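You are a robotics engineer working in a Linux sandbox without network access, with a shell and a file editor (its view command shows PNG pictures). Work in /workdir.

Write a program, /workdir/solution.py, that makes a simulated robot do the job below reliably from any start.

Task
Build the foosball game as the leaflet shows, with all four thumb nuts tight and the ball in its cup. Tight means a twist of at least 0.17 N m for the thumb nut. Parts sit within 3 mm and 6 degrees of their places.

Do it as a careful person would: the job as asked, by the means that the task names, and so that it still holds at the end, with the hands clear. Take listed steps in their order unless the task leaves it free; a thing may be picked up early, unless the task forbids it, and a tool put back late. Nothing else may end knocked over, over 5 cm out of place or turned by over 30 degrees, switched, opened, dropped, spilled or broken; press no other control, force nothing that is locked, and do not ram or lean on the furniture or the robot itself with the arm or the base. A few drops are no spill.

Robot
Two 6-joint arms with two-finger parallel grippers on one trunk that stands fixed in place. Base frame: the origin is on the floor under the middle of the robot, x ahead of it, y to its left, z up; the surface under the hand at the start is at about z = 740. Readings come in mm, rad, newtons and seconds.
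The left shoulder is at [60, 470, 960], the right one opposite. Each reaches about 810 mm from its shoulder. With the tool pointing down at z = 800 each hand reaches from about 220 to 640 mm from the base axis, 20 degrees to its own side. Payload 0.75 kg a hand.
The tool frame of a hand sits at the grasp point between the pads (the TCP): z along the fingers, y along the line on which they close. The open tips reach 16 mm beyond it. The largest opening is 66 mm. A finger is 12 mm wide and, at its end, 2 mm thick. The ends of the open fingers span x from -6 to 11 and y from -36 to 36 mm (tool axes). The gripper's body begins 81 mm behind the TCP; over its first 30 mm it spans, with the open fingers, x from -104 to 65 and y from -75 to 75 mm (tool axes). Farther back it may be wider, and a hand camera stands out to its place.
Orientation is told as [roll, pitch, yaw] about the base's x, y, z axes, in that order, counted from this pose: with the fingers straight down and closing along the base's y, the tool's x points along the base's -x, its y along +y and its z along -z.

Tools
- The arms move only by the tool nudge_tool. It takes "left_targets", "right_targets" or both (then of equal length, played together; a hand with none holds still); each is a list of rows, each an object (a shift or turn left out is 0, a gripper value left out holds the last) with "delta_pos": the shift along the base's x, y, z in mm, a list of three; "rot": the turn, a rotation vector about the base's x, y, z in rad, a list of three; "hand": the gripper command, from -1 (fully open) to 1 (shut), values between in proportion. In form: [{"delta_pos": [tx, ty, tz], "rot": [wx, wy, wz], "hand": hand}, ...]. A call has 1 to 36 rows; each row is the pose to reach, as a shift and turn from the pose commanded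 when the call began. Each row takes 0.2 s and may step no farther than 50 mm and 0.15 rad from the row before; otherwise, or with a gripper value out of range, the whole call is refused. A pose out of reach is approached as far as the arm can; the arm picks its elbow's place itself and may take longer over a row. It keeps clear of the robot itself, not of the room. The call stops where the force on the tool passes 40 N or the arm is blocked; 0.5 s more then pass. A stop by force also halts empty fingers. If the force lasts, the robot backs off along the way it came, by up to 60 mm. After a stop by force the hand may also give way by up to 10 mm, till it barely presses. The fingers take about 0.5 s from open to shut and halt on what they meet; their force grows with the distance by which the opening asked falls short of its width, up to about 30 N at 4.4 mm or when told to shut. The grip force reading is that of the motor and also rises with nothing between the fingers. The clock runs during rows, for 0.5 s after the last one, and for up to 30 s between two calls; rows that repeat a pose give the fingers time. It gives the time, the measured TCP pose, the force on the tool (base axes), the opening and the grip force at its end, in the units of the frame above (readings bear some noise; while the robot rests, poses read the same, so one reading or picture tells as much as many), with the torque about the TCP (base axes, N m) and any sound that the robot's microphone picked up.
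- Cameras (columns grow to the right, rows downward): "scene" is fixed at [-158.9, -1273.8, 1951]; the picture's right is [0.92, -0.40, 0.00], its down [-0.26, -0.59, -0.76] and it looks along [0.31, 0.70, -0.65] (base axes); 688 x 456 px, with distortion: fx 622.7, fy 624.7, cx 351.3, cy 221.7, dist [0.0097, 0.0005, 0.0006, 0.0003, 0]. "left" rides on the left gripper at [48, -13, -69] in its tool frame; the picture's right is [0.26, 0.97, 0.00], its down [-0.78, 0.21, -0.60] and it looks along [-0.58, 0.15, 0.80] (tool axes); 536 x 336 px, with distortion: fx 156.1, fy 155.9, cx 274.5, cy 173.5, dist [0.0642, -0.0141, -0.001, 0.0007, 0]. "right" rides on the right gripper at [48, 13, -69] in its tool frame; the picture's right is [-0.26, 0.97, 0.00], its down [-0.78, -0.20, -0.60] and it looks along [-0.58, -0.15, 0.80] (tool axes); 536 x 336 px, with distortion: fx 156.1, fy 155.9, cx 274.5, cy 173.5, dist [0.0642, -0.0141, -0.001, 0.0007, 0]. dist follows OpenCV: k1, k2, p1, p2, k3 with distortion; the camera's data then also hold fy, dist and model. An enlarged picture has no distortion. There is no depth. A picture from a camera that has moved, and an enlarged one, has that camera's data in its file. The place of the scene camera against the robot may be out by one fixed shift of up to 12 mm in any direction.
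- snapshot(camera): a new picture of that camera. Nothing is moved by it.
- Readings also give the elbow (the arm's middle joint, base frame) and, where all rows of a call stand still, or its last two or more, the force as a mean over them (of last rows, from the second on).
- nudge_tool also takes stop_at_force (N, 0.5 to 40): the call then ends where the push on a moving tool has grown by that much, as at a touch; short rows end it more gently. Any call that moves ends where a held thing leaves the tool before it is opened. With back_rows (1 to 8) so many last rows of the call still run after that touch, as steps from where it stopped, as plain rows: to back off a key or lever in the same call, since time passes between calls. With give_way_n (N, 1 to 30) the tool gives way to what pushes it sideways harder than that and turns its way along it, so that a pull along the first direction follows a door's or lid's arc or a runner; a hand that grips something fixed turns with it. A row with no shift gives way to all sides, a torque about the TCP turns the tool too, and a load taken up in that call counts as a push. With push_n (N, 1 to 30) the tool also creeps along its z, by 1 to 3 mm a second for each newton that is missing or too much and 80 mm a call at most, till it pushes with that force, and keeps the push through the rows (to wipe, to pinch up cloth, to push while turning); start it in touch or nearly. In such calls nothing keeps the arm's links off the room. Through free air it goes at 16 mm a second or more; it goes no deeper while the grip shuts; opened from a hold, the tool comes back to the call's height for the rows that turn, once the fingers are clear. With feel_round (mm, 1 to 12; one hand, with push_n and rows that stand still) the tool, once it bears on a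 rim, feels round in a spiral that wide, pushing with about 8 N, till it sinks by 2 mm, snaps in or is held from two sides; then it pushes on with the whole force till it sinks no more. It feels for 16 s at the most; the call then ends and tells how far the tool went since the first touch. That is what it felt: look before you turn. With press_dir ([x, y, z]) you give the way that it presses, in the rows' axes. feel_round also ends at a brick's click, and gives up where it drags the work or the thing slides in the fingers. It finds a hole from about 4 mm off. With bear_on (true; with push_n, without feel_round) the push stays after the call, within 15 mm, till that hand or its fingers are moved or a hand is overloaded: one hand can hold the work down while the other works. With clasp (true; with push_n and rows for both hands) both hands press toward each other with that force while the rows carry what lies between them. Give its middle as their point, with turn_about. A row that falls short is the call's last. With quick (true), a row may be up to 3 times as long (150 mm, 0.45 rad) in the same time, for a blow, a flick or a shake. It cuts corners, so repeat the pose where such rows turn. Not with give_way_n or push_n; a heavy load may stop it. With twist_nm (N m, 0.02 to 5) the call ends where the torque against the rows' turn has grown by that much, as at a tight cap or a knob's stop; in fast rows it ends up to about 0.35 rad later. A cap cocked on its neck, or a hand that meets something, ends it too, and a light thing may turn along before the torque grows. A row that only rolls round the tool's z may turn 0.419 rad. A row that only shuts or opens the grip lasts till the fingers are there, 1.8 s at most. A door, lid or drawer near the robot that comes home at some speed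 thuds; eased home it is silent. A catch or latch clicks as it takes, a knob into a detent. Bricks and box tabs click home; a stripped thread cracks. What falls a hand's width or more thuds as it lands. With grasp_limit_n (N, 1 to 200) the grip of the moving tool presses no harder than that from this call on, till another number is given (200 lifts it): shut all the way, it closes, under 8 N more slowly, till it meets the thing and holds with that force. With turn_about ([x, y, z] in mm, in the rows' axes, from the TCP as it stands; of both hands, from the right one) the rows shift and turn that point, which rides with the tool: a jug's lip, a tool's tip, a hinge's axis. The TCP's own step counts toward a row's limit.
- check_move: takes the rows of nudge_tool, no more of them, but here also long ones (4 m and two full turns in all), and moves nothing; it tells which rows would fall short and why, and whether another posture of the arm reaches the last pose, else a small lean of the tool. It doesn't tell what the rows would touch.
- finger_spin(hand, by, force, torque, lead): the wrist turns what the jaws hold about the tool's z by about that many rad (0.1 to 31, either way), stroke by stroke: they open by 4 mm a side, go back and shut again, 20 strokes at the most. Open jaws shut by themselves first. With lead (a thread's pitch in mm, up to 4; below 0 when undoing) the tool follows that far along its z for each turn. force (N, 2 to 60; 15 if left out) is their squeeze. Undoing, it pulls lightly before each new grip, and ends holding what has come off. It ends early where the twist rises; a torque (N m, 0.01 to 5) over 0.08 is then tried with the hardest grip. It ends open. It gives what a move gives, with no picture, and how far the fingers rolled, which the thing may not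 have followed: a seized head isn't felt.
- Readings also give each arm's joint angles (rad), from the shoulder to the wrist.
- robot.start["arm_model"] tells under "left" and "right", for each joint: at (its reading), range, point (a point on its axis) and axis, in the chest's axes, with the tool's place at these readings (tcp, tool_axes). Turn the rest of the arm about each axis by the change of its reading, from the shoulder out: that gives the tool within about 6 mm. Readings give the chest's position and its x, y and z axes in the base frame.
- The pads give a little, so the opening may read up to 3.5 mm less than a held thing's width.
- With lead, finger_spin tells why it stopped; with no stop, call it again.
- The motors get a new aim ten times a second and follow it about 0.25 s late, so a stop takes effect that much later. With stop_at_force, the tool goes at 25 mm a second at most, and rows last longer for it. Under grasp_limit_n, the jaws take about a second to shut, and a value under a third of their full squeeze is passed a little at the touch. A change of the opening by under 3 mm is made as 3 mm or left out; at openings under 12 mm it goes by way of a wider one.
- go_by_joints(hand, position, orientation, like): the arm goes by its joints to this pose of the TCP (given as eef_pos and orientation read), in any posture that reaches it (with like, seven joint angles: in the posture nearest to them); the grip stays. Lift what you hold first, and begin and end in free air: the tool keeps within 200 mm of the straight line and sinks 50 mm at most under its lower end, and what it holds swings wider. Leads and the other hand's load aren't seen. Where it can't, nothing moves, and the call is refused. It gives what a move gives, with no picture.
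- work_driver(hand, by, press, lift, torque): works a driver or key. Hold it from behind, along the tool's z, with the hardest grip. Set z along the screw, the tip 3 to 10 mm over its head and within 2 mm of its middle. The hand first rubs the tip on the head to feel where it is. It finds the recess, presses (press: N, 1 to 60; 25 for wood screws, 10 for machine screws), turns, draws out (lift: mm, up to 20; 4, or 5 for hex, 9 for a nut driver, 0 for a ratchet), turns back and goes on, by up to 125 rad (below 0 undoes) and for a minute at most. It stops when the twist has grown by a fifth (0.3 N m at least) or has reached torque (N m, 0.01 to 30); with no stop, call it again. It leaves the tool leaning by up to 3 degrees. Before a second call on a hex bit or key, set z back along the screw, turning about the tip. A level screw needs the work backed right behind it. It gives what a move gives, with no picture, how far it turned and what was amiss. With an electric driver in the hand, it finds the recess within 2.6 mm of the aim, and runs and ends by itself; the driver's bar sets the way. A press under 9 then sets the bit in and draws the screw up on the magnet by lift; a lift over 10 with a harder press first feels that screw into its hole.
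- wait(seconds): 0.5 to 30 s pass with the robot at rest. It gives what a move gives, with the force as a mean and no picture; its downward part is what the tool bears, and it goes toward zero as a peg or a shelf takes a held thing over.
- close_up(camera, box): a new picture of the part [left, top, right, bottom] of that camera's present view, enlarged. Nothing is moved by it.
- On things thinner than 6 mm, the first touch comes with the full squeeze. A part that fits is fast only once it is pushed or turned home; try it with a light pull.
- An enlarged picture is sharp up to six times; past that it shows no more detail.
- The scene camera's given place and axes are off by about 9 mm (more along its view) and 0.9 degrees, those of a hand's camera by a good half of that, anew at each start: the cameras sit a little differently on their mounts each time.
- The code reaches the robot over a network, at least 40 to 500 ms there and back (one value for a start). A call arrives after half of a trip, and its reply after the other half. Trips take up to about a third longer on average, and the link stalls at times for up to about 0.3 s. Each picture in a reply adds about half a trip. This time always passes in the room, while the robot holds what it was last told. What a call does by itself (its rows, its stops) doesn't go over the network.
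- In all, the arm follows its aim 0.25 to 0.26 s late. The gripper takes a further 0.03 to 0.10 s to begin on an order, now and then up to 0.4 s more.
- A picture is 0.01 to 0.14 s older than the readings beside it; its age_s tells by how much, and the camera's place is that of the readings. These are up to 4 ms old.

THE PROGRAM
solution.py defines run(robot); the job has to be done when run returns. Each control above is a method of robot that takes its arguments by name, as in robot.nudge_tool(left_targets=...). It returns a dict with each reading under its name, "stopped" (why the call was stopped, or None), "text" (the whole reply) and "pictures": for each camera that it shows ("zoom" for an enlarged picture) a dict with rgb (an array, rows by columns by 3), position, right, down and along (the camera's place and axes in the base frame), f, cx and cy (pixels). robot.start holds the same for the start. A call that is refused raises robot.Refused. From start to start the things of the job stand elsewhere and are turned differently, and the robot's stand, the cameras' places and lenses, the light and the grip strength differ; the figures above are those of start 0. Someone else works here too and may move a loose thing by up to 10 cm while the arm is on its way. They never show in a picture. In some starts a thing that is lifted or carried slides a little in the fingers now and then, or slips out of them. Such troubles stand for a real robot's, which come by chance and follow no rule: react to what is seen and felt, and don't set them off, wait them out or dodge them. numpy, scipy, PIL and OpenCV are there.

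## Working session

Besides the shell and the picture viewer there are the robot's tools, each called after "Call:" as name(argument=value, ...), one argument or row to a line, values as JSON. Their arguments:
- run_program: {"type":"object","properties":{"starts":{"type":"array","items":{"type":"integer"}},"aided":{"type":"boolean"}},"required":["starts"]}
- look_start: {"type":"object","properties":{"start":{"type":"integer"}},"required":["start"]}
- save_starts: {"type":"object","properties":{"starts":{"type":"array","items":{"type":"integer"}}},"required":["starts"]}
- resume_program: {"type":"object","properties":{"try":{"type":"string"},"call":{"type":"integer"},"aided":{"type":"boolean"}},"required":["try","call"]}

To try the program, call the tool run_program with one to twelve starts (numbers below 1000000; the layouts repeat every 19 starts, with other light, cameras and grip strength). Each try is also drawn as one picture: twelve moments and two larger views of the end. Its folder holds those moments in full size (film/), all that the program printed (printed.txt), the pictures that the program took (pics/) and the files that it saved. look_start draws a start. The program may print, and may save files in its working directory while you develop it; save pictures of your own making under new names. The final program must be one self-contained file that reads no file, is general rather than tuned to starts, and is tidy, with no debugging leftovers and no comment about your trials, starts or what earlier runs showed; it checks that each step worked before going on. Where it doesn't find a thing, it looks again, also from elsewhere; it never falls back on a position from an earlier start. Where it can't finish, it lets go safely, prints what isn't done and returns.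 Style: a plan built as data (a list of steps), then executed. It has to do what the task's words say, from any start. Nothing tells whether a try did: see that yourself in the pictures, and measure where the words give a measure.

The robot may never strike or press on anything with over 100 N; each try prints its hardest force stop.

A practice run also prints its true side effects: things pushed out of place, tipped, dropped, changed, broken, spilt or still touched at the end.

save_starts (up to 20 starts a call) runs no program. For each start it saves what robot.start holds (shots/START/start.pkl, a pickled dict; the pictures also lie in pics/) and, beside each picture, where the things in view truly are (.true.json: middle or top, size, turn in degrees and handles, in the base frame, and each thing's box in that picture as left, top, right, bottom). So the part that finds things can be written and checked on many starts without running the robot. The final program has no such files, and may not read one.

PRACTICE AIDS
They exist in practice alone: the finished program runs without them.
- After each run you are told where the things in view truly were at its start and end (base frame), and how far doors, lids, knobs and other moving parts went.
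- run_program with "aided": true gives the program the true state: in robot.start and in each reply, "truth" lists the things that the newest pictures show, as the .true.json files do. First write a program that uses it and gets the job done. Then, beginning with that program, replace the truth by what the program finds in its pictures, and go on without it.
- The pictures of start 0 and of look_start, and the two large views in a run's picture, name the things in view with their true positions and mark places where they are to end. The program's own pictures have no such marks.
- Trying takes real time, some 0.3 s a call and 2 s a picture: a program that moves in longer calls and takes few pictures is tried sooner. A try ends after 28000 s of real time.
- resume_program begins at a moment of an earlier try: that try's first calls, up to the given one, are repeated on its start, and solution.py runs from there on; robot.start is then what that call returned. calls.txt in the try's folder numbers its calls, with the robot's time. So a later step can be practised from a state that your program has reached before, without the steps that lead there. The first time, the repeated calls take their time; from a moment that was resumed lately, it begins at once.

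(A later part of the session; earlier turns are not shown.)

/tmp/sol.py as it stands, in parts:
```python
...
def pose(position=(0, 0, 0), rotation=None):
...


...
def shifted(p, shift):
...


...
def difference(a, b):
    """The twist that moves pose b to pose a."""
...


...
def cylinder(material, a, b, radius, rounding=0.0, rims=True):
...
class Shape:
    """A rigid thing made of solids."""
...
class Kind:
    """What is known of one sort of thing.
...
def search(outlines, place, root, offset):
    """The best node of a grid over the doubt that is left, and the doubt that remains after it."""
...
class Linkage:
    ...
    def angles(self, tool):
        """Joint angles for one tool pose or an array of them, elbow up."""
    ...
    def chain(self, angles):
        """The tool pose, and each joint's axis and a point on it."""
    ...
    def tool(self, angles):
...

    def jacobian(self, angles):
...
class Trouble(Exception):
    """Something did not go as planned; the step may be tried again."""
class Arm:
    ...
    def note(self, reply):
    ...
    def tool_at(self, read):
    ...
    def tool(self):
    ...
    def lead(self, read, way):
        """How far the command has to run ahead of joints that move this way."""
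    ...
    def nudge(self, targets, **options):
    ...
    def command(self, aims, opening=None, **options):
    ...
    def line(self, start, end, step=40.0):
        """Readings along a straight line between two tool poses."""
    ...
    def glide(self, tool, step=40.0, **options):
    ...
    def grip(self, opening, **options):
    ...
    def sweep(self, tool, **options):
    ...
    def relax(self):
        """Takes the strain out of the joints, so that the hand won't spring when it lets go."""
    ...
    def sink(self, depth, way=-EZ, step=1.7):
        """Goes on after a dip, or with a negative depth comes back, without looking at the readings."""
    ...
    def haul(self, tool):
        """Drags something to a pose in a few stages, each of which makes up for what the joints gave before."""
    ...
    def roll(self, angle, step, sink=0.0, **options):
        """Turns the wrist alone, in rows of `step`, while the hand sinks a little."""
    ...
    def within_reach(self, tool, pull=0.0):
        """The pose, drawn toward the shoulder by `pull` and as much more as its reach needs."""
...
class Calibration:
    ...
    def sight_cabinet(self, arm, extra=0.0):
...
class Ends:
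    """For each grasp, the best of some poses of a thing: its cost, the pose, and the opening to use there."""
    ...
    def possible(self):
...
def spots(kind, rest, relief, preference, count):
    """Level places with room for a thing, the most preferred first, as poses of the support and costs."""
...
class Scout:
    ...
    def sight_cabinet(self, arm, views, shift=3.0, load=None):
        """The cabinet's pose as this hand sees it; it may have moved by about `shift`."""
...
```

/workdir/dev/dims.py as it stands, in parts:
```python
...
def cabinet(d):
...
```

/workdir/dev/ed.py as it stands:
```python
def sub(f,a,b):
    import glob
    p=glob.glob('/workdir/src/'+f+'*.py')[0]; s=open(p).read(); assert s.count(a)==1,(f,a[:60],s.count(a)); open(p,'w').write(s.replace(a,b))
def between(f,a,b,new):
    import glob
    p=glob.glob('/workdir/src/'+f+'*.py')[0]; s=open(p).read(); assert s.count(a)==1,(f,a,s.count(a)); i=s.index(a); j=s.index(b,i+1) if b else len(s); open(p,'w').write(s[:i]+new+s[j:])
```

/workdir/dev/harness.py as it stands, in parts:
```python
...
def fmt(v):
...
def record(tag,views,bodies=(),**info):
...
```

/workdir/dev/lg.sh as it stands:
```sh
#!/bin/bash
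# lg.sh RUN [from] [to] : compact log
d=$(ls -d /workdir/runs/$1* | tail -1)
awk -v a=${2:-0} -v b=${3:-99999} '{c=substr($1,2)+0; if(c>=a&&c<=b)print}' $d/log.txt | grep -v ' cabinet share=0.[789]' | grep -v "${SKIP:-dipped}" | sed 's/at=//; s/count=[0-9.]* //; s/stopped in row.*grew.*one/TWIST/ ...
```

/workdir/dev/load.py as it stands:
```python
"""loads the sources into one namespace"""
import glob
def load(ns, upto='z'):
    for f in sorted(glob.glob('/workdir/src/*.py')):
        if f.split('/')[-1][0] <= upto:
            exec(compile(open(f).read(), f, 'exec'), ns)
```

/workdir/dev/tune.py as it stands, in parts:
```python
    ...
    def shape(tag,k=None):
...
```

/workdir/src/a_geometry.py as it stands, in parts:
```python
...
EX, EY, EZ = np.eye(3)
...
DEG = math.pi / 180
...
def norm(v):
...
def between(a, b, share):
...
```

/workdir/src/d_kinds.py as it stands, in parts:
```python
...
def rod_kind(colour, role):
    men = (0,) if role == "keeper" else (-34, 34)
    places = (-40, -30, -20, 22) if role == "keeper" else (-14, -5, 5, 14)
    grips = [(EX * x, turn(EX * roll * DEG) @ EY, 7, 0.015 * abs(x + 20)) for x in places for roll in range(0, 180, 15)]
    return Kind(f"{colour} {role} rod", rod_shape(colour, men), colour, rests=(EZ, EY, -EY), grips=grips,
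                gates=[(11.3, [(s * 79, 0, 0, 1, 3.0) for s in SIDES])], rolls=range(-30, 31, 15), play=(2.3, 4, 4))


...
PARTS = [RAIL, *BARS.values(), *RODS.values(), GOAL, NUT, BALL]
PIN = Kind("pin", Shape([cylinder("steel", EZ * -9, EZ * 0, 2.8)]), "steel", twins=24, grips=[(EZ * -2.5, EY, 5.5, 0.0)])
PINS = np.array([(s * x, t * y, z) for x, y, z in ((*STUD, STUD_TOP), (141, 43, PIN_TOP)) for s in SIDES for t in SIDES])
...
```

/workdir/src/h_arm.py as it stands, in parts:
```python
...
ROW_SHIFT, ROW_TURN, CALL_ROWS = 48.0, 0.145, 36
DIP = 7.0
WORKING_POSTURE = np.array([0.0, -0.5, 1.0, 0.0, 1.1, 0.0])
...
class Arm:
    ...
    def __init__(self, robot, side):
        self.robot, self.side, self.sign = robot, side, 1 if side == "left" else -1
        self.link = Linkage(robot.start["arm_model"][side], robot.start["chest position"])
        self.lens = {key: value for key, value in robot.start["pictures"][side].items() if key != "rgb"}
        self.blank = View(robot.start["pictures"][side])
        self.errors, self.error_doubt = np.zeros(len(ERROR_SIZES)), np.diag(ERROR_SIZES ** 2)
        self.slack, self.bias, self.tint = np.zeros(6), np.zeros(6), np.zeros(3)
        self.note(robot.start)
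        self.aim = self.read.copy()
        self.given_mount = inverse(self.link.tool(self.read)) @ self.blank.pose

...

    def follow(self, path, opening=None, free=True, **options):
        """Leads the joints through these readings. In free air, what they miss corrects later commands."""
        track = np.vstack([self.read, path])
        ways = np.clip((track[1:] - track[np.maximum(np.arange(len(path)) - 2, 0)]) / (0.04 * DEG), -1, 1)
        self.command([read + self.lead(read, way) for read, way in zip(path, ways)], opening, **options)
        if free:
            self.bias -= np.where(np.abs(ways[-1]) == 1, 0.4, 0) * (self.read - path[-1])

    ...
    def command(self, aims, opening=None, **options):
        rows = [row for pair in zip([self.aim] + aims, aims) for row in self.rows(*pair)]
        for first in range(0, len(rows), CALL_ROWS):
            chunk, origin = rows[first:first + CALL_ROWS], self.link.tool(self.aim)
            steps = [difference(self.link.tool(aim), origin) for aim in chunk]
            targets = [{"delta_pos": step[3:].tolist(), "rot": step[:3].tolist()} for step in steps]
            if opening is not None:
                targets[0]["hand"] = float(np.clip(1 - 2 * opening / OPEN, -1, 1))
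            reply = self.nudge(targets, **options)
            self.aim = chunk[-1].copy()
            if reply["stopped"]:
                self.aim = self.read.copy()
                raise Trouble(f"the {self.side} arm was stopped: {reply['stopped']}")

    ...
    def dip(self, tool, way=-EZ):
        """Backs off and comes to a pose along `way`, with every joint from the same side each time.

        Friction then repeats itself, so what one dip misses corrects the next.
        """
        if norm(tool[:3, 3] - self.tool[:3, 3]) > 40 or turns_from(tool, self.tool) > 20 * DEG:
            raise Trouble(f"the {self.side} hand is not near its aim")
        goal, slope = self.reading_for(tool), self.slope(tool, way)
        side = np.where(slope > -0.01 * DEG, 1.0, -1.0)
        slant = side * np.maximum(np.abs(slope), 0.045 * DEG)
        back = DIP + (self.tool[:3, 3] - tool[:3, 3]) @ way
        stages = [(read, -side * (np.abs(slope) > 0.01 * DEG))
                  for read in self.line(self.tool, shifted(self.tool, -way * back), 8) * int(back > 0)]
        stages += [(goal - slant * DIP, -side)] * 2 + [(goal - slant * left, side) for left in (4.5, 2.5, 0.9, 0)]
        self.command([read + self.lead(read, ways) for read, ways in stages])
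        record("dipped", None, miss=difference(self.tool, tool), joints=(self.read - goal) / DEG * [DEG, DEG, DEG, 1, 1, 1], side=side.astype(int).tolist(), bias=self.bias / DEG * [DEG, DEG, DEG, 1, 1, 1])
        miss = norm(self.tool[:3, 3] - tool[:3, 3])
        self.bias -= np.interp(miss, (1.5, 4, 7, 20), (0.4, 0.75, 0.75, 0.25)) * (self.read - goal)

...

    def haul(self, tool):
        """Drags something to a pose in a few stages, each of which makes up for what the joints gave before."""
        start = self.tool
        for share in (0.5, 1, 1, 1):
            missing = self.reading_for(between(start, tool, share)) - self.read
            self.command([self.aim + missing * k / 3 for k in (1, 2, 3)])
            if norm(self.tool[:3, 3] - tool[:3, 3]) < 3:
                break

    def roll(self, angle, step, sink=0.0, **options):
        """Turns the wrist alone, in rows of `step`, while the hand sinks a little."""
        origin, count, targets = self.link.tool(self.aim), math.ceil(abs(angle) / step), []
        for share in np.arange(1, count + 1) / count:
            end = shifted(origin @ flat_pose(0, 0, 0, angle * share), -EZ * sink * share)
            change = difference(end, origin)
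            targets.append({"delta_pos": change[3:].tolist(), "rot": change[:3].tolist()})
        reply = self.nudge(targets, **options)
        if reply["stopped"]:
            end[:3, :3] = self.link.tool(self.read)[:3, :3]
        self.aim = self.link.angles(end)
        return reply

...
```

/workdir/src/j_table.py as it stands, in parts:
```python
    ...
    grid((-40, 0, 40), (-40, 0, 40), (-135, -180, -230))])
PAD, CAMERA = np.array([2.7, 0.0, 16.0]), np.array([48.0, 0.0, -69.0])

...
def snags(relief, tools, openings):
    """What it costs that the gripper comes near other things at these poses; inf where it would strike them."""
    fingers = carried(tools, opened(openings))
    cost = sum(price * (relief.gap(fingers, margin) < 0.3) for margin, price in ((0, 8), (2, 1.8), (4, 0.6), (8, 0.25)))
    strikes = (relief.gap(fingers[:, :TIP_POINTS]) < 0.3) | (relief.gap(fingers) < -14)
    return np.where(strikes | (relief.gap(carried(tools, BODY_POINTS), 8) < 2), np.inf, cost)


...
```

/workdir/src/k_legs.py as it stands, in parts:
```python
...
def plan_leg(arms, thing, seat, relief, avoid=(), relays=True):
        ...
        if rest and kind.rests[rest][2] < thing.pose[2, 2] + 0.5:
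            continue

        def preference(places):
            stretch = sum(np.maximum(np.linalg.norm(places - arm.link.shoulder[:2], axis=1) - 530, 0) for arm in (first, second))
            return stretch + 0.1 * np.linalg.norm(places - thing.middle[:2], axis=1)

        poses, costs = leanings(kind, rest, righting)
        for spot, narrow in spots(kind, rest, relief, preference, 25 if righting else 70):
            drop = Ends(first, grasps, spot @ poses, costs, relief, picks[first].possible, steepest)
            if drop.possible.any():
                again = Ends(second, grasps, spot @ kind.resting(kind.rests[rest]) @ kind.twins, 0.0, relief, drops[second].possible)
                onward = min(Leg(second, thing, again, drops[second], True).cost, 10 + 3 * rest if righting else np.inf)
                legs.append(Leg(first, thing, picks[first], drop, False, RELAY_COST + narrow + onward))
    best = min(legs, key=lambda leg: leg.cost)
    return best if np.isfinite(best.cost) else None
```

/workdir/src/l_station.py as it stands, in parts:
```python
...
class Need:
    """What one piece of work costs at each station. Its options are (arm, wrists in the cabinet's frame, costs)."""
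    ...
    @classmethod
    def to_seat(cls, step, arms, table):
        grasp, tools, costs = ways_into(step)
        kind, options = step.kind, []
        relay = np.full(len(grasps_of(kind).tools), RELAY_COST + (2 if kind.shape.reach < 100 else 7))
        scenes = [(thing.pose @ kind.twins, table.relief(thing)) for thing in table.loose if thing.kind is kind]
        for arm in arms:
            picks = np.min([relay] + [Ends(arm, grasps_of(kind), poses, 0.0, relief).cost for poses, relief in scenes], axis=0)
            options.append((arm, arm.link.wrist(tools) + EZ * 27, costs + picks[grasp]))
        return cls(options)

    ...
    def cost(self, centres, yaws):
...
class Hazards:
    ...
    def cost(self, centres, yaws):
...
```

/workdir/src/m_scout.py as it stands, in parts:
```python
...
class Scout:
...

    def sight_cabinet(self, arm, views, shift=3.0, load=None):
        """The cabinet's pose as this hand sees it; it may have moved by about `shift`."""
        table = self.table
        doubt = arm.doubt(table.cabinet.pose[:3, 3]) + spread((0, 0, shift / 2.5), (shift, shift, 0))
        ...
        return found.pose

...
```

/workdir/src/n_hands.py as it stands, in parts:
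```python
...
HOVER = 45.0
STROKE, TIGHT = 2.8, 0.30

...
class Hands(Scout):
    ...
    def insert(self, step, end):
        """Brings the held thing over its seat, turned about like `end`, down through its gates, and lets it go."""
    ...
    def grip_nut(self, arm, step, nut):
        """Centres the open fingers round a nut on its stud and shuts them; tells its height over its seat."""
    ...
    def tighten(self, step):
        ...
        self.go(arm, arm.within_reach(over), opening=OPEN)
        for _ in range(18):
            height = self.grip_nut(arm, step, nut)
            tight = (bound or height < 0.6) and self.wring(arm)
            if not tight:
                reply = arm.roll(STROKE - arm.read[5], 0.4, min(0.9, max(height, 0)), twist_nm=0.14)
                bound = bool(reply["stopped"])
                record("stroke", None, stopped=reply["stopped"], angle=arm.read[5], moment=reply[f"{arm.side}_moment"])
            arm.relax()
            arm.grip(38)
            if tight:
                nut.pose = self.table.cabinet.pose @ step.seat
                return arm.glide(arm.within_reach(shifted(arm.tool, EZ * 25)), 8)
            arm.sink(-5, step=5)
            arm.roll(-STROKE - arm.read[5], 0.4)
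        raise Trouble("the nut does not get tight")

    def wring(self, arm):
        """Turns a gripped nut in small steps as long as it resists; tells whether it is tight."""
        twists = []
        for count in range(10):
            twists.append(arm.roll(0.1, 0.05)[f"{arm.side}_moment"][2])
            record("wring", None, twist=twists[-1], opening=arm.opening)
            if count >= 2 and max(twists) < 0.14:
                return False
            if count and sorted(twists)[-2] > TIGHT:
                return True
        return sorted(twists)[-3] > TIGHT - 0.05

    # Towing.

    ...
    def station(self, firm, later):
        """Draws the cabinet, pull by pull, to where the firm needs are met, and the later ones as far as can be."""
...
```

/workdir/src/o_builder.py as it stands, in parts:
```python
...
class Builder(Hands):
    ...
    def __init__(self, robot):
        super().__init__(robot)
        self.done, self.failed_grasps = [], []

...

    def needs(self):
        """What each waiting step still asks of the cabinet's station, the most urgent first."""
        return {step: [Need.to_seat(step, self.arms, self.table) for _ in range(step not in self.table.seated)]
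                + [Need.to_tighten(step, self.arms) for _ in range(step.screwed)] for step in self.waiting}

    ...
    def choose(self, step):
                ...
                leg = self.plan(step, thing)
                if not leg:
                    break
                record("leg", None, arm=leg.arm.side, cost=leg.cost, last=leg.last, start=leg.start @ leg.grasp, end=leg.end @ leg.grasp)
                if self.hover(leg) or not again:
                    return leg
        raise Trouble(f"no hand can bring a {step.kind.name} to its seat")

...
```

```bash
cd /workdir; SKIP='thumb nut s' W=175 dev/lg.sh 036_start4 770 815 | sed 's/side=.*bias/bias/; s/ t[0-9]* / /'; echo;  SKIP='thumb nut s' W=175 dev/lg.sh 036_start4 940 982 | sed 's/side=.*bias/bias/; s/ t[0-9]* / /'
```

```text
c770 nut height=2.77 miss=[-0.15 -0.02 -0.29 0.69 0.31 0.09] opening=21.60
c771 stroke stopped=None angle=2.79 moment=[-0.33, 0.26, -0.02]
c778 dipped miss=[-0.02 -0.26 0.03 0.67 -0.12 0.54] joints=[ 0.01 -0.08 0.04 -0.21 -0.13 0.05] bias=[ 0.21 0.42 1.35 -1.01 -0.83 0.72]
c779 nut height=1.84 miss=[-0.03 -0.24 -0.2 0.47 -0.02 0.14] opening=21.60
c780 stroke stopped=None angle=2.78 moment=[-0.25, 0.36, -0.04]
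c787 dipped miss=[ 0.15 0.19 -0.04 -0.66 0.33 -0.56] joints=[-0.02 0.01 0.09 0.26 -0.08 -0.07] bias=[ 0.21 0.45 1.33 -0.93 -0.78 0.7 ]
c788 nut height=1.06 miss=[ 0.05 0.14 -0.09 -0.17 -0.18 -0.79] opening=21.30
c789 reply stopped=TWIST
c789 stroke stopped=TWIST angle=2.27 moment=[0.3, -0.25, -0.22]
c796 dipped miss=[-2.01 -0.7 1.11 3.29 -0.54 5.48] joints=[ 0.43 0.71 -2.37 -1.99 2.61 -0.1 ] bias=[ 0.21 0.44 1.3 -1.03 -0.75 0.72]
c797 dipped miss=[-0.4 -0.42 0.05 0.64 -0.15 1.33] joints=[ 0.16 -0.03 -0.21 -0.61 0.23 0.31] bias=[-0.11 -0.09 3.07 0.46 -2.71 0.8 ]
c798 dipped miss=[ 0.02 -0.24 0.03 0.5 -2.01 2.02] joints=[-0.14 -0.5 0.51 -0.16 -0.19 -0.12] bias=[-0.18 -0.07 3.16 0.7 -2.8 0.67]
c799 nut height=0.072 miss=[ 0.07 -0.2 0.04 -0.3 -0.71 1.74] opening=22.80
c800 wring twist=0.11 opening=22.80
c801 wring twist=0.10 opening=22.50
c802 wring twist=0.010 opening=21.60
c803 reply stopped=TWIST
c803 stroke stopped=TWIST angle=-2.37 moment=[-0.15, 0.18, -0.29]
c810 dipped miss=[1.39 0.69 0.74 2.38 0.57 7.12] joints=[-0.7 -0.43 -0.65 1.56 0.6 -1.95] bias=[-0.1 0.22 2.86 0.8 -2.69 0.74]
c811 dipped miss=[ 0.37 0.1 0.05 -0.18 0.58 1.85] joints=[-0.07 -0.21 0.02 0.35 0.01 -0.24] bias=[ 0.42 0.54 3.33 -0.33 -3.13 2.16]
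c812 dipped miss=[ 0.09 0.15 0.12 -0.72 -0.11 1.31] joints=[-0.02 -0.18 0.07 0.18 0.16 -0.2 ] bias=[ 0.45 0.64 3.32 -0.5 -3.13 2.27]
c813 nut height=-0.013 miss=[ 0.13 0.05 0.1 -0.81 -0.23 0.6 ] opening=22.80
c814 wring twist=0.15 opening=22.80
c815 wring twist=0.18 opening=22.80

c944 dipped miss=[-1.07 -0.57 -0.34 3.65 0.88 2.97] joints=[ 0.09 0.5 -1.5 -1.15 1.68 1.01] bias=[ 0.84 1.96 1.94 -0.54 -2.69 3.14]
c945 dipped miss=[-0.35 -0.05 -0.23 0.92 -0.89 0.24] joints=[-0.07 0.08 -0.19 -0.24 0.39 0.29] bias=[ 0.77 1.59 3.06 0.33 -3.96 2.38]
c946 dipped miss=[-0.26 -0.14 0.16 -0.09 -0.81 1.24] joints=[ 0.08 -0.15 -0.02 -0.29 0.33 0.06] bias=[ 0.8 1.56 3.13 0.42 -4.11 2.27]
c947 nut height=-0.75 miss=[-0.17 0.01 0.11 -0.57 -0.58 1.08] opening=22.80
c948 wring twist=0.040 opening=22.80
c949 wring twist=0.040 opening=22.20
c950 wring twist=-0.020 opening=21.60
c951 reply stopped=TWIST
c951 stroke stopped=TWIST angle=-2.33 moment=[0.01, 0.01, -0.44]
c958 dipped miss=[0.93 0.73 1.31 1.25 0.77 6.69] joints=[-0.6 -0.7 -0.32 1.28 0.58 -2.57] bias=[ 0.76 1.62 3.14 0.54 -4.25 2.24]
c959 dipped miss=[ 0.39 0.16 0.75 -0.3 0.64 1.93] joints=[-0.08 -0.27 0.02 0.39 -0.02 -1.03] bias=[ 1.22 2.14 3.38 -0.42 -4.68 4.17]
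c960 dipped miss=[-0.02 0.01 0.07 -0.08 0.1 1.85] joints=[ 0.02 -0.16 -0.14 0. 0.32 -0.06] bias=[ 1.25 2.27 3.37 -0.6 -4.67 4.66]
c961 nut height=-0.72 miss=[-0.02 0.01 0.07 -0.27 0.1 1.15] opening=22.50
c962 wring twist=0.16 opening=22.80
c963 wring twist=0.22 opening=22.80
c964 wring twist=0.24 opening=22.80
c965 wring twist=0.040 opening=22.20
c966 wring twist=0.040 opening=21.60
c967 wring twist=0.31 opening=21.30
c968 wring twist=0.43 opening=21.60
c971 CHECKPOINT done=10 cpu=201
c973 #289 kept thumb nut q=0.94 (323.3,-396.1,745.6|15 t2)
c973 leg arm=right cost=0.006 last=True start=(322.6,-398.5,766.7|60 t2) end=(276.1,43.7,858.4|131 t0)
c977 dipped miss=[ 0.72 0.3 -0.33 -5.26 1.47 5.52] joints=[ 0.03 -1.64 0.82 1.54 0.95 -0.96] bias=[ 0.45 4.18 3.69 -1.85 -7.61 5.26]
c977 close in miss=[-1.06 -5.42 -5.6 ]
c978 dipped miss=[ 0.52 -0.13 0.2 -1.64 -0.11 1.22] joints=[-0.29 -0.53 0.51 1.04 -0.22 -1.4 ] bias=[ 0.43 5.36 3.1 -2.96 -8.29 5.95]
c978 close in miss=[-0.73 -1.41 -1.27]
c980 shut opening=21.30 miss=[ 0.31 -0.15 -0.32 -2.09 0.28 -0.33]
```

```bash
cd /workdir; cat > solution.py <<'E'
import sys; sys.path.insert(0,'/workdir/dev')
import harness as H, numpy as np
F=H.F
def run(robot):
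    arm=F.Arm(robot,'right'); T=F.pose((480,-250,900),F.DOWN)
    def show(tag):
        a=F.difference(arm.link.tool(arm.aim),T); r=F.difference(arm.tool,T)
        print('%-10s aim'%tag,H.fmt(a),'read',H.fmt(r))
    def settle(tag):
        for i in range(2):
            b=arm.bias.copy(); arm.dip(T); arm.bias=b
        show(tag)
    H.F.record=lambda *a,**k:None
    arm.sweep(F.shifted(T,F.EZ*10)); arm.dip(T); arm.dip(T); settle('base')
    for k in range(2):
        r=arm.nudge([{'rot':[0,0,-0.3*i]} for i in range(1,5)],twist_nm=0.02); print(r['stopped']); show('stop')
        if r['stopped']: arm.aim=arm.read.copy()
        else: arm.aim[5]+=1.2
        arm.nudge([{}]*3); show('hold')
        arm.glide(F.shifted(T,F.EZ*10),free=False); settle('after')
    for k in range(2):
        r=arm.nudge([{'delta_pos':[0,10*i,0]} for i in range(1,5)],stop_at_force=0.5); print(r['stopped']); show('stop')
        if r['stopped']: arm.aim=arm.read.copy()
        else: arm.aim=arm.link.angles(F.shifted(arm.link.tool(arm.aim),F.EY*40))
        arm.nudge([{}]*3); show('hold')
        arm.glide(F.shifted(T,F.EZ*10),free=False); settle('after')
    for k in range(2):
        A=arm.link.tool(arm.aim)
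        r=robot.go_by_joints(hand='right',position=A[:3,3].tolist(),orientation=F.Rotation.from_matrix(A[:3,:3]@F.DOWN.T).as_euler('xyz').tolist()); arm.note(r); show('joints')
        settle('after')
E
```

```text
(no output)
```

Call:
run_program(
  starts=[0],
  aided=true,
)

```text
start 0: the program ran to its end; ended at 51 s after 31 calls; force stops 0; side effects: none; picture: runs/037_start0/film.png
truly, at the start (base frame, mm): foosball cabinet middle [446.0, -6.0, 791.0], turned -179.0 degrees; red keeper rod middle [369.0, 383.0, 787.0], turned -90.0 degrees; blue forward rod middle [403.0, 444.0, 771.0], turned -79.0 degrees; red forward rod middle [369.0, 278.0, 787.0], turned -90.0 degrees; blue keeper rod middle [415.0, 225.0, 787.0], turned 90.0 degrees; side rail middle [468.0, -196.0, 746.0], turned 1.0 degrees; goal middle [378.0, -340.0, 773.0], turned -90.0 degrees; red score bar middle [442.0, -373.0, 760.0], turned 0.0 degrees; side rail middle [400.0, -287.0, 762.0], turned 0.0 degrees; goal middle [378.0, -406.0, 773.0], turned -90.0 degrees; blue score bar middle [488.0, -373.0, 760.0], turned 0.0 degrees; yellow ball middle [535.0, -370.0, 758.0], turned -90.0 degrees; thumb nut middle [308.0, -450.0, 750.0], turned -9.0 degrees; thumb nut middle [272.0, -398.0, 756.0], turned -90.0 degrees; thumb nut middle [317.0, -342.0, 756.0], turned -90.0 degrees; thumb nut middle [543.0, -448.0, 751.0], turned 123.0 degrees
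truly, at the end (base frame, mm): foosball cabinet middle [446.0, -6.0, 791.0], turned -179.0 degrees; red keeper rod middle [369.0, 383.0, 787.0], turned -90.0 degrees; blue forward rod middle [403.0, 444.0, 771.0], turned -79.0 degrees; red forward rod middle [369.0, 278.0, 787.0], turned -90.0 degrees; blue keeper rod middle [415.0, 225.0, 787.0], turned 90.0 degrees; side rail middle [468.0, -196.0, 746.0], turned 1.0 degrees; goal middle [378.0, -340.0, 773.0], turned -90.0 degrees; red score bar middle [442.0, -373.0, 760.0], turned 0.0 degrees; side rail middle [400.0, -287.0, 762.0], turned 0.0 degrees; goal middle [378.0, -406.0, 773.0], turned -90.0 degrees; blue score bar middle [488.0, -373.0, 760.0], turned 0.0 degrees; yellow ball middle [535.0, -370.0, 758.0], turned -90.0 degrees; thumb nut middle [308.0, -450.0, 750.0], turned -9.0 degrees; thumb nut middle [272.0, -398.0, 756.0], turned -90.0 degrees; thumb nut middle [317.0, -342.0, 756.0], turned -90.0 degrees; thumb nut middle [543.0, -448.0, 751.0], turned 123.0 degrees
base       aim [ 0.28  0.17 -0.06 -0.25  1.16 -1.03] read [-0.11 -0.    0.23  0.5  -0.3   0.5 ]
None
stop       aim [ 0.28  0.17 -0.06 -0.25  1.16 -1.03] read [ -0.93  -0.18 -68.59  -1.7   -1.2   -3.8 ]
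hold       aim [  0.15   0.32 -68.81  -0.25   1.16  -1.03] read [ -0.85  -0.16 -68.7   -1.4   -1.1   -3.1 ]
after      aim [ 0.28  0.17 -0.06 -0.25  1.16 -1.03] read [ 0.52 -0.29  0.23 -0.2  -0.6  -0.1 ]
None
stop       aim [ 0.28  0.17 -0.06 -0.25  1.16 -1.03] read [ -0.73  -0.53 -68.7   -1.9   -1.2   -3.5 ]
hold       aim [  0.15   0.32 -68.81  -0.25   1.16  -1.03] read [ -0.63  -0.6  -68.81  -1.1   -0.7   -3.7 ]
after      aim [ 0.28  0.17 -0.06 -0.25  1.16 -1.03] read [ 0.69 -0.4  -0.11 -0.7  -0.5  -0.6 ]
stopped in row 1 (right hand): the force on the tool changed by as much as was asked; the commanded pose now lies on the row's line, as far along as the tool got
stop       aim [ 0.28  0.17 -0.06 -0.25  1.16 -1.03] read [ 0.63 -0.29 -0.11 -1.6   1.   -1.8 ]
hold       aim [ 0.63 -0.29 -0.11 -1.6   1.   -1.8 ] read [ 0.63 -0.29 -0.11 -1.6   1.   -1.9 ]
after      aim [ 0.28  0.17 -0.06 -0.25  1.16 -1.03] read [ 0.29 -0.46 -0.11  2.8  -0.8   6.  ]
stopped in row 1 (right hand): the force on the tool changed by as much as was asked; the commanded pose now lies on the row's line, as far along as the tool got
stop       aim [ 0.28  0.17 -0.06 -0.25  1.16 -1.03] read [ 0.17 -0.4  -0.11  2.    0.5   4.  ]
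hold       aim [ 0.17 -0.4  -0.11  2.    0.5   4.  ] read [ 0.17 -0.4  -0.11  1.9   0.4   4.  ]
after      aim [ 0.28  0.17 -0.06 -0.25  1.16 -1.03] read [ 0.4 -0.4  0.   2.9 -1.4  6.5]
joints     aim [ 0.28  0.17 -0.06 -0.25  1.16 -1.03] read [ 0.17  0.52 -0.   -0.7  -1.1  -3.2 ]
after      aim [ 0.28  0.17 -0.06 -0.25  1.16 -1.03] read [-0.29  0.69  0.12 -0.9  -1.7  -4.4 ]
joints     aim [ 0.28  0.17 -0.06 -0.25  1.16 -1.03] read [-0.29  0.69  0.23 -0.9  -1.6  -4.5 ]
after      aim [ 0.28  0.17 -0.06 -0.25  1.16 -1.03] read [-0.23  0.57 -0.17 -0.4  -1.5  -3.7 ]
```

```bash
cd /workdir; SKIP='kept' W=175 dev/lg.sh 036_start5 1125 1170 | sed 's/joints=.*bias/bias/; s/ t[0-9]* / /' | head -32; echo;  SKIP='kept' W=175 dev/lg.sh 036_start5 1449 1470 | sed 's/joints=.*bias/bias/; s/ t[0-9]* / /'; grep -B6 -m1 'trouble' runs/036_start7/log.txt | cut -c1-150;  grep -B7 -m1 'force on' runs/036_start7/log.txt | sed 's/joints=.*bias/bias/' | cut -c1-150
```

```text
c1126 #347 thumb nut s=0.79 (468.0,54.5,844.2|-117 t2)
c1126 #348 cabinet s=0.67 (383.0,118.3,740.3|-86 t0)
c1126 seen height=0.052 offset=[-2.45 1.2 -0.01]
c1127 dipped miss=[-0.23 0.08 0.09 -0.42 -0.38 0.03] bias=[ 0.66 -1.33 5.13 -1.12 -5.48 3.69]
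c1127 dip aim=[-0.46 -0.38 0 ] tried=[ 0.14 -0.57 0. ] height=2.53
c1128 peck height=-3.07 offset=[ 0.01 -0.57 0 ]
c1130 #349 thumb nut s=0.77 (465.3,52.8,840.5|-116 t2)
c1130 #350 cabinet s=0.65 (382.7,118.9,739.9|-86 t0)
c1130 seen height=-3.07 offset=[ 0.48 0.04 0 ]
c1141 #353 thumb nut s=0.84 (465.4,53.7,839.6|-116 t1)
c1141 seated miss=[[0.2, 0.0, 0.0], [0.2, 0.0, 0.0]] s=0.84
c1144 #355 thumb nut s=0.80 (466.3,53.9,840.2|-86 t0)
c1145 dipped miss=[-1.06 1.25 -1.18 0.65 -2.06 0.77] bias=[ 0.26 -1.8 5.98 -0.84 -4.7 3.42]
c1146 dipped miss=[-0.68 0.96 -0.69 -0.78 -1.32 -1.14] bias=[ 0.03 -2.34 7.09 -0.01 -5.35 2.55]
c1147 dipped miss=[-0.04 0.48 -0.54 -1.4 -0.07 -4.96] bias=[-0.09 -2.56 7.42 0.52 -5.55 2.09]
c1148 nut height=5.94 miss=[ 0.27 0.49 -0.43 -0.22 2.14 -4.15] opening=22.80
c1149 stroke stopped=None angle=2.80 moment=[-0.06, -0.19, -0.01]
c1155 #357 thumb nut s=0.15 (465.8,53.7,840.3|-86 t0)
c1155 trouble text=the nut is not on its stud
c1166 #361 thumb nut s=0.089 (464.2,53.7,842.5|-86 t3)
c1166 seated miss=[[0.0, 0.0, 0.0], [0.0, 0.0, 0.0]] s=0.089
c1168 #363 refound thumb nut q=0.19 (421.4,104.6,763.0|-62 t86)
c1170 #365 refound thumb nut q=0.55 (380.8,-43.9,758.3|7 t3)
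c1170 trouble text=the thumb nut is not where it was

c1449 #451 cabinet s=0.69 (382.2,118.4,740.0|-86 t0)
c1449 #452 blue score bar s=0.63 (390.5,-21.4,822.2|-176 t2)
c1449 seated miss=[[0.4, -1.0, 0.4], [0.4, -0.8, -0.1]] s=0.63
c1449 CHECKPOINT done=13 cpu=257
c1455 dipped miss=[ 0.1 0.4 -0.33 -6.11 7.43 -1.26] bias=[ 0.49 1.08 5.25 2.06 -6.09 2.49]
c1455 close in miss=[-7.87 5.71 1.23]
c1456 dipped miss=[ 0.17 0.24 -0.44 -2.11 3.77 -0.47] bias=[ 0.19 1.77 4.04 2.2 -5.81 1.9 ]
c1456 close in miss=[-3.95 1.93 0.47]
c1457 dipped miss=[-0.18 0.27 -0.16 -0.71 2.35 -1.19] bias=[-0.02 2.06 3.51 2.21 -5.8 1.34]
c1457 close in miss=[-2.35 0.64 1.18]
c1459 pin opening=4.80
c1461 reply stopped=stopped in row 3 (left hand): the force on the tool passed its limit at 40 N (the readings are from after the stop); the commanded pose is now the me
c1461 trouble text=the left arm was stopped: stopped in row 3 (left hand): the force on the tool passed its limit at 40 N (the readings are from after the stop); the com
c503 t749 nut height=-0.16 miss=[ 0.05 -0.18 -0.5   0.27  0.3  -1.26] opening=21.80
c504 t750 wring twist=0.12 opening=21.80
c505 t751 wring twist=0.090 opening=21.40
c506 t752 wring twist=0.12 opening=21.40
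c507 t755 stroke stopped=None angle=2.78 moment=[0.05, 0.08, 0.25]
c513 t761 #190 cabinet share=0.086 count=232.20 at=(356.7,6.5,740.3|-105 t0)
c513 t761 trouble text=the cabinet is not where it was
c988 t1432 close in miss=[ 1.55  1.95 -2.92]
c989 t1434 dipped miss=[-0.13 -0.18 -0.06 -0.69 -0.37  0.97] bias=[ 0.17  0.96  2.35  0.14 -3.91  2.25]
c989 t1434 close in miss=[ 0.4   0.61 -0.99]
c991 t1436 shut opening=15.20 miss=[-0.19 -0.07 -0.06 -1.8  -0.13 -0.48]
c994 t1438 #317 red score bar share=0.66 count=267.74 at=(433.3,-371.9,775.1|89 t3)
c997 t1443 #318 red score bar share=0.70 count=330.40 at=(350.0,34.2,783.5|150 t2)
c999 t1446 dipped miss=[ 0.95 -0.79  0.34  5.92  2.78 15.02] bias=[ 0.18  0.23  3.46  0.36 -4.52  2.71]
c1000 t1448 reply stopped=stopped in row 10 (right hand): the force on the tool passed its limit at 50 N (the readings are from after the stop); the c
```

```bash
cd /workdir; grep -E '^c(98[0-9]|99[0-9]|100[0-9]|101[0-9]) ' runs/036_start7/log.txt | grep -v 'dipped\|kept' | cut -c1-170 | head -20; python3 dev/show.py 036_start7 318,188,190,036_start5:355,036_start5:357 0.75
```

```text
c980 t1415 CHECKPOINT done=12 cpu=165
c983 t1424 leg arm=right cost=26.94 last=False start=(436.0,-382.0,767.3|-90 t2) end=(355.1,30.3,786.5|-30 t0)
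c986 t1428 #316 red score bar share=0.82 count=292.48 at=(435.5,-372.8,747.4|90 t1)
c988 t1432 close in miss=[ 1.55  1.95 -2.92]
c989 t1434 close in miss=[ 0.4   0.61 -0.99]
c991 t1436 shut opening=15.20 miss=[-0.19 -0.07 -0.06 -1.8  -0.13 -0.48]
c994 t1438 #317 red score bar share=0.66 count=267.74 at=(433.3,-371.9,775.1|89 t3)
c997 t1443 #318 red score bar share=0.70 count=330.40 at=(350.0,34.2,783.5|150 t2)
c1000 t1448 reply stopped=stopped in row 10 (right hand): the force on the tool passed its limit at 50 N (the readings are from after the stop); the commanded pose is now
c1000 t1448 trouble text=the right arm was stopped: stopped in row 10 (right hand): the force on the tool passed its limit at 50 N (the readings are from after the stop);
c1004 t1453 #319 red score bar share=0.60 count=271.76 at=(470.0,-57.9,752.0|118 t3)
c1015 t1468 #320 cabinet share=0.69 count=170.00 at=(350.3,30.1,739.7|-114 t0)
c1017 t1471 #322 refound kind=red score bar quality=0.74 at=(472.4,-58.2,742.2|117 t8)
c1017 t1471 trouble text=no hand can bring a red score bar to its seat
```

View /tmp/m.png

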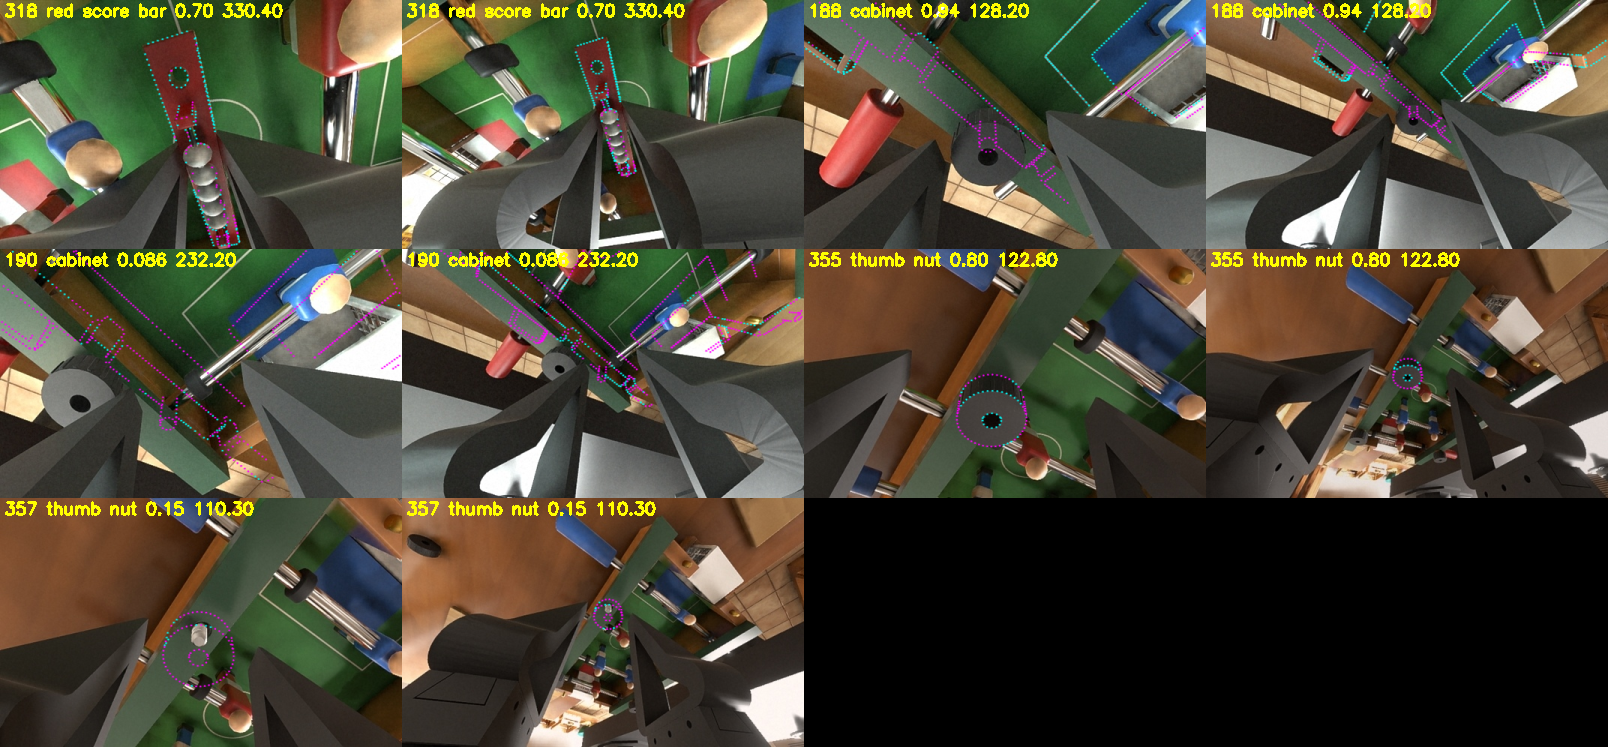

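```bash
cd /workdir; for s in 0 1 2 4 5 7; do f=runs/036_start$s/log.txt; echo $s pins $(grep -c ' pin open' $f) pulls $(grep -c ' pull ' $f) legs $(grep -c ' leg ' $f) relays $(grep -c 'last=False' $f) pecks $(grep -c ' peck ' $f); done; cat runs/036_start*/log.txt | grep ' pull ' | python3 -c "
import sys,re,numpy as np
R=[]
for l in sys.stdin:
    w=[float(x) for x in re.search(r'whole=\((.*?),(.*?)\)',l).groups()]; g=[float(x) for x in re.search(r'gone=\[(.*?)\]',l).group(1).split()]
    w=np.array(w); w*=min(1,30/np.hypot(*w)); R.append([np.hypot(*(g[:2]-w)),g[2]])
R=np.array(R); print(len(R),np.percentile(R[:,0],[50,75,90,100]),np.percentile(R[:,1],[0,5,25,50,75,95,100]))"; cat src/g_kinematics.py; grep -h ' leg ' runs/036_start*/log.txt | awk '{print $4,$5,$6}' | sed 's/arm=//; s/cost=//; s/last=//' | awk '$2>4' | tr '\n' ';'
```

```text
0 pins 10 pulls 28 legs 12 relays 0 pecks 10
1 pins 7 pulls 20 legs 7 relays 0 pecks 9
2 pins 5 pulls 7 legs 10 relays 0 pecks 18
4 pins 10 pulls 19 legs 14 relays 0 pecks 20
5 pins 9 pulls 19 legs 18 relays 4 pecks 39
7 pins 2 pulls 4 legs 14 relays 2 pecks 25
97 [ 4.4180765   8.2203098  11.79757362 41.54772783] [-7.1   -2.508 -1.28  -0.12   0.49   4.012  7.71 ]

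# ---------------------------------------------------------------- arm geometry

class Linkage:
    """The six joints of an arm: base, shoulder, elbow, forearm roll, wrist pitch, wrist roll."""

    def __init__(self, model, chest):
        points = np.array(model["point"], float)
        self.shoulder = points[1] + np.round(chest)
        self.upper, self.fore = norm(points[3] - points[1]), norm(points[5] - points[3])
        self.hand = norm(model["tcp"] - points[5])
        self.roll_limit, self.longest = model["range"][6][1] - 0.08, self.upper + self.fore - 9

    def wrist(self, tool):
        return tool[..., :3, 3] - self.hand * tool[..., :3, 2]

    def angles(self, tool):
        """Joint angles for one tool pose or an array of them, elbow up."""
        x, y, z = np.moveaxis(self.wrist(tool) - self.shoulder, -1, 0)
        base, rise = np.arctan2(y, x), np.arctan2(z, np.hypot(x, y))
        span = np.minimum(np.sqrt(x * x + y * y + z * z), self.upper + self.fore - 1e-3)
        excess = self.upper ** 2 - self.fore ** 2
        upper = rise + np.arccos(np.clip((span ** 2 + excess) / (2 * self.upper * span), -1, 1))
        fore = rise - np.arccos(np.clip((span ** 2 - excess) / (2 * self.fore * span), -1, 1))
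        side = np.stack([-np.sin(base), np.cos(base), 0 * base], -1)
        ahead = np.stack([np.cos(fore) * np.cos(base), np.cos(fore) * np.sin(base), np.sin(fore)], -1)
        fingers = tool[..., :3, 2]
        hinge = unit(np.cross(ahead, fingers))
        twist = np.arctan2((np.cross(side, hinge) * ahead).sum(-1), (side * hinge).sum(-1))
        pitch = np.arccos(np.clip((ahead * fingers).sum(-1), -1, 1))
        roll = np.arctan2((hinge * tool[..., :3, 0]).sum(-1), (hinge * tool[..., :3, 1]).sum(-1))
        return np.stack([base, -upper, upper - fore, twist, pitch, roll], -1)

    def room(self, angles):
        """How well these angles can be reached, roughly in mm to spare; below 0 they cannot."""
        span = np.sqrt(self.upper ** 2 + self.fore ** 2 + 2 * self.upper * self.fore * np.cos(angles[..., 2]))
        return np.minimum.reduce([self.longest - span, span - 170, (-0.19 - angles[..., 1]) * 150,
                                  (angles[..., 4] - 0.3) * 150, (2.1 - angles[..., 4]) * 150,
                                  (self.roll_limit - np.abs(angles[..., 5])) * 150,
                                  (1.7 - np.abs(angles[..., 3])) * 150, (1.8 - np.abs(angles[..., 0])) * 150])

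    def chain(self, angles):
        """The tool pose, and each joint's axis and a point on it."""
        rotation, point, axes, points = np.eye(3), self.shoulder.copy(), [], []
        for angle, axis, length in zip(angles, (EZ, EY, EY, EX, EY, EX), (0, self.upper, self.fore, 0, self.hand, 0)):
            axes.append(rotation @ axis)
            points.append(point)
            rotation = rotation @ turn(axis * angle)
            point = point + length * rotation[:, 0]
        return pose(point, rotation @ turn(EY * math.pi / 2)), np.array(axes), np.array(points)

    def tool(self, angles):
        return self.chain(angles)[0]

    def jacobian(self, angles):
        tool, axes, points = self.chain(angles)
        return np.vstack([axes.T, np.cross(axes, tool[:3, 3] - points).T])

    def sag(self, angles):
        """Gravity's torque on each joint, in kg m."""
        tool, axes, points = self.chain(angles)
        masses = ((0.8, 1, (points[1] + points[2]) / 2), (0.7, 2, (points[2] + points[4]) / 2),
                  (0.8, 5, tool[:3, 3] - 110 * tool[:3, 2] - 10 * tool[:3, 0]))
        torque = np.zeros(6)
        for mass, last, centre in masses:
            torque[:last + 1] += mass * np.cross(centre - points, axes)[:last + 1, 2]
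        return torque / 1000
right 5.56 False;right 5.77 False;left 9.20 False;right 26.94 False;
```

```bash
cd /workdir; python3 - <<'E'
import sys; sys.path.insert(0,'dev')
from ed import *
sub('h','''        self.note(robot.start)
        self.aim = self.read.copy()''','''        self.note(robot.start)
        self.aim = self.halt()''')
sub('h','''    def follow(self, path''','''    def halt(self):
        """What the robot commands at the start and after a stop: the pose it is in, with its weight made up for."""
        return self.read - DROOP * self.link.sag(self.read)

    def learn(self, miss):
        self.bias = np.clip(self.bias - miss, -3 * DEG, 3 * DEG)

    def follow(self, path''')
sub('h','''            self.bias -= np.where(np.abs(ways[-1]) == 1, 0.4, 0) * (self.read - path[-1])''','''            self.learn(np.where(np.abs(ways[-1]) == 1, 0.4, 0) * (self.read - path[-1]))''')
sub('h','''        self.bias -= np.interp(miss, (1.5, 4, 7, 20), (0.4, 0.75, 0.75, 0.25)) * (self.read - goal)''','''        self.learn(np.interp(miss, (1.5, 4, 7, 20), (0.4, 0.75, 0.75, 0.25)) * (self.read - goal))''')
sub('h','''                self.aim = self.read.copy()
                raise''','''                self.aim = self.halt()
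                raise''')
sub('h','''        if reply["stopped"]:
            end[:3, :3] = self.link.tool(self.read)[:3, :3]
        self.aim = self.link.angles(end)''','''        self.aim = self.halt() if reply["stopped"] else self.link.angles(end)''')
between('h','    def haul(self, tool):','    def roll(','''    def haul(self, tool):
        """Drags something along a line in short stages; each makes up for part of what the joints gave before."""
        path = self.line(self.tool, tool, 9)
        strain = np.zeros(6)
        strain[0] = BASE_GIVE * (path[-1] - self.read)[0] / max(norm((tool - self.tool)[:3, 3]), 5)
        for count, read in enumerate(path + [path[-1]] * 3):
            aim = read + self.lead(read, np.clip((read - self.read) / (0.4 * DEG), -1, 1)) + strain
            self.command([(self.aim + aim) / 2, aim])
            record("hauled", None, miss=difference(self.tool, self.tool_at(read)), strain=strain / DEG * [DEG, DEG, DEG, 1, 1, 1], opening=self.opening)
            strain += 0.45 * (read - self.read)
            if count >= len(path) - 1 and norm((tool - self.tool)[:3, 3]) < 5:
                break

''')
sub('h','DIP = 7.0','DIP, BASE_GIVE = 7.0, 14.0')
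sub('d','''PIN = Kind("pin", Shape([cylinder("steel", EZ * -9, EZ * 0, 2.8)]), "steel", twins=24, grips=[(EZ * -2.5, EY, 5.5, 0.0)])''',
'''PIN = Kind("pin", Shape([cylinder("steel", EZ * -9, EZ * 0, 2.8), cylinder("wood", EZ * -20, EZ * -9, 30)]), "steel", twins=24,
           grips=[(EZ * z, EY, 5.5, 0.0) for z in (0.3, -1.5)])''')
sub('d','''gates=[(11.3, [(s * 79, 0, 0, 1, 3.0) for s in SIDES])], rolls''','''gates=[(11.3, [(s * 79, 0, 0, 1, 3.0) for s in SIDES] + [(0, 0, 1, 0, 1.5)])],
                rolls''')
between('n','        for _ in range(18):\n            height = self.grip_nut','    # Towing.','''        for _ in range(18):
            height = self.grip_nut(arm, step, nut)
            if bound:
                tight, bound = self.wring(arm), False
            else:
                reply = arm.roll(STROKE - arm.read[5], 0.4, min(0.9, max(height, 0)), twist_nm=0.14)
                tight, bound = False, bool(reply["stopped"])
                record("stroke", None, stopped=reply["stopped"], angle=arm.read[5], moment=reply[f"{arm.side}_moment"])
            arm.relax()
            arm.grip(38)
            if tight and height < 2:
                nut.pose = self.table.cabinet.pose @ step.seat
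                return arm.glide(arm.within_reach(shifted(arm.tool, EZ * 25)), 8)
            arm.sink(-5, step=5)
            arm.roll(-STROKE - arm.read[5], 0.4)
        raise Trouble("the nut does not get tight")

    def wring(self, arm):
        """Turns a gripped nut in small steps, over a whole facet of its rim; tells whether it is tight."""
        twists = []
        for count in range(13):
            twists.append(arm.roll(0.1, 0.05)[f"{arm.side}_moment"][2])
            record("wring", None, twist=twists[-1], opening=arm.opening)
            if count and sorted(twists)[-2] > TIGHT:
                return True
        return False

''')
sub('n','STROKE, TIGHT = 2.8, 0.30','STROKE, TIGHT = 2.8, 0.29')
sub('g','''    def jacobian(self, angles):
        tool, axes, points = self.chain(angles)
        return np.vstack([axes.T, np.cross(axes, tool[:3, 3] - points).T])

''','')
sub('m','def sight_cabinet(self, arm, views, shift=3.0, load=None):','def sight_cabinet(self, arm, views, shift=3.0):')
# relays
sub('k','''        for spot, narrow in spots(kind, rest, relief, preference, 25 if righting else 70):
            drop = Ends(first, grasps, spot @ poses, costs, relief, picks[first].possible, steepest)
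            if drop.possible.any():''','''        for count, (spot, narrow) in enumerate(spots(kind, rest, relief, preference, 60 if righting else 400)):
            if count > 20 and min(leg.cost for leg in legs) < RELAY_COST + 0.03 * count:
                break
            drop = Ends(first, grasps, spot @ poses, costs, relief, picks[first].possible, steepest)
            if drop.cost.min() < GRAZE:''')
sub('j','''for margin, price in ((0, 8), (2, 1.8)''','''for margin, price in ((0, GRAZE), (2, 1.8)''')
sub('j','''PAD, CAMERA =''','''GRAZE = 8.0
PAD, CAMERA =''')
sub('l','def to_seat(cls, step, arms, table):','def to_seat(cls, step, arms, table, relay_cost):')
sub('l','RELAY_COST + (2 if kind.shape.reach < 100 else 7))','relay_cost + (2 if kind.shape.reach < 100 else 7))')
sub('o','''    def needs(self):
        """What each waiting step still asks of the cabinet's station, the most urgent first."""
        return {step: [Need.to_seat(step, self.arms, self.table) for _ in range(step not in self.table.seated)]''','''    def needs(self):
        """What each waiting step still asks of the cabinet's station."""
        return {step: [Need.to_seat(step, self.arms, self.table, self.relay_costs[step]) for _ in range(step not in self.table.seated)]''')
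sub('o','''        self.done, self.failed_grasps = [], []''','''        self.done, self.failed_grasps, self.relay_costs = [], [], dict.fromkeys(PLAN, RELAY_COST)''')
sub('o','''                if not leg:
                    break
''','''                if not leg or leg.cost > 3 * self.relay_costs[step] + 6:
                    break
''')
sub('o','''        raise Trouble(f"no hand can bring''','''        self.relay_costs[step] += 5
        raise Trouble(f"no hand can bring''')
E
grep -n "def angle_between" -A4 src/a_geometry.py; head -c 700 shots/3/pics/000_scene.true.json 2>/dev/null || ls shots/3 shots/3/pics
```

```text
102:def angle_between(a, b):
103-    return math.acos(float(np.clip(np.dot(a, b), -1, 1)))
104-
105-
106-def turns_from(poses, p):
{"time_s": 0.0, "things": [{"name": "foosball cabinet", "centre": [470.0, -64.0, 791.0], "size": [348.0, 197.0, 103.0], "yaw": 7.0, "tilt": 0, "foot_top_z": [740.0, 843.0], "box": [295, 159, 438, 251]}, {"name": "red keeper rod", "centre": [404.0, 370.0, 787.0], "size": [17.0, 270.0, 62.0], "yaw": -72.0, "tilt": 9, "foot_top_z": [755.0, 819.0], "box": [244, 90, 323, 134]}, {"name": "blue forward rod", "centre": [464.0, 334.0, 787.0], "size": [17.0, 270.0, 62.0], "yaw": 108.0, "tilt": 0, "foot_top_z": [756.0, 818.0], "box": [270, 91, 346, 135]}, {"name": "red forward rod", "centre": [436.0, 270.0, 787.0], "size": [17.0, 270.0, 62.0], "yaw": -72.0, "tilt": 0, "foot_top_z": [756.0, 818.0], "box
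```

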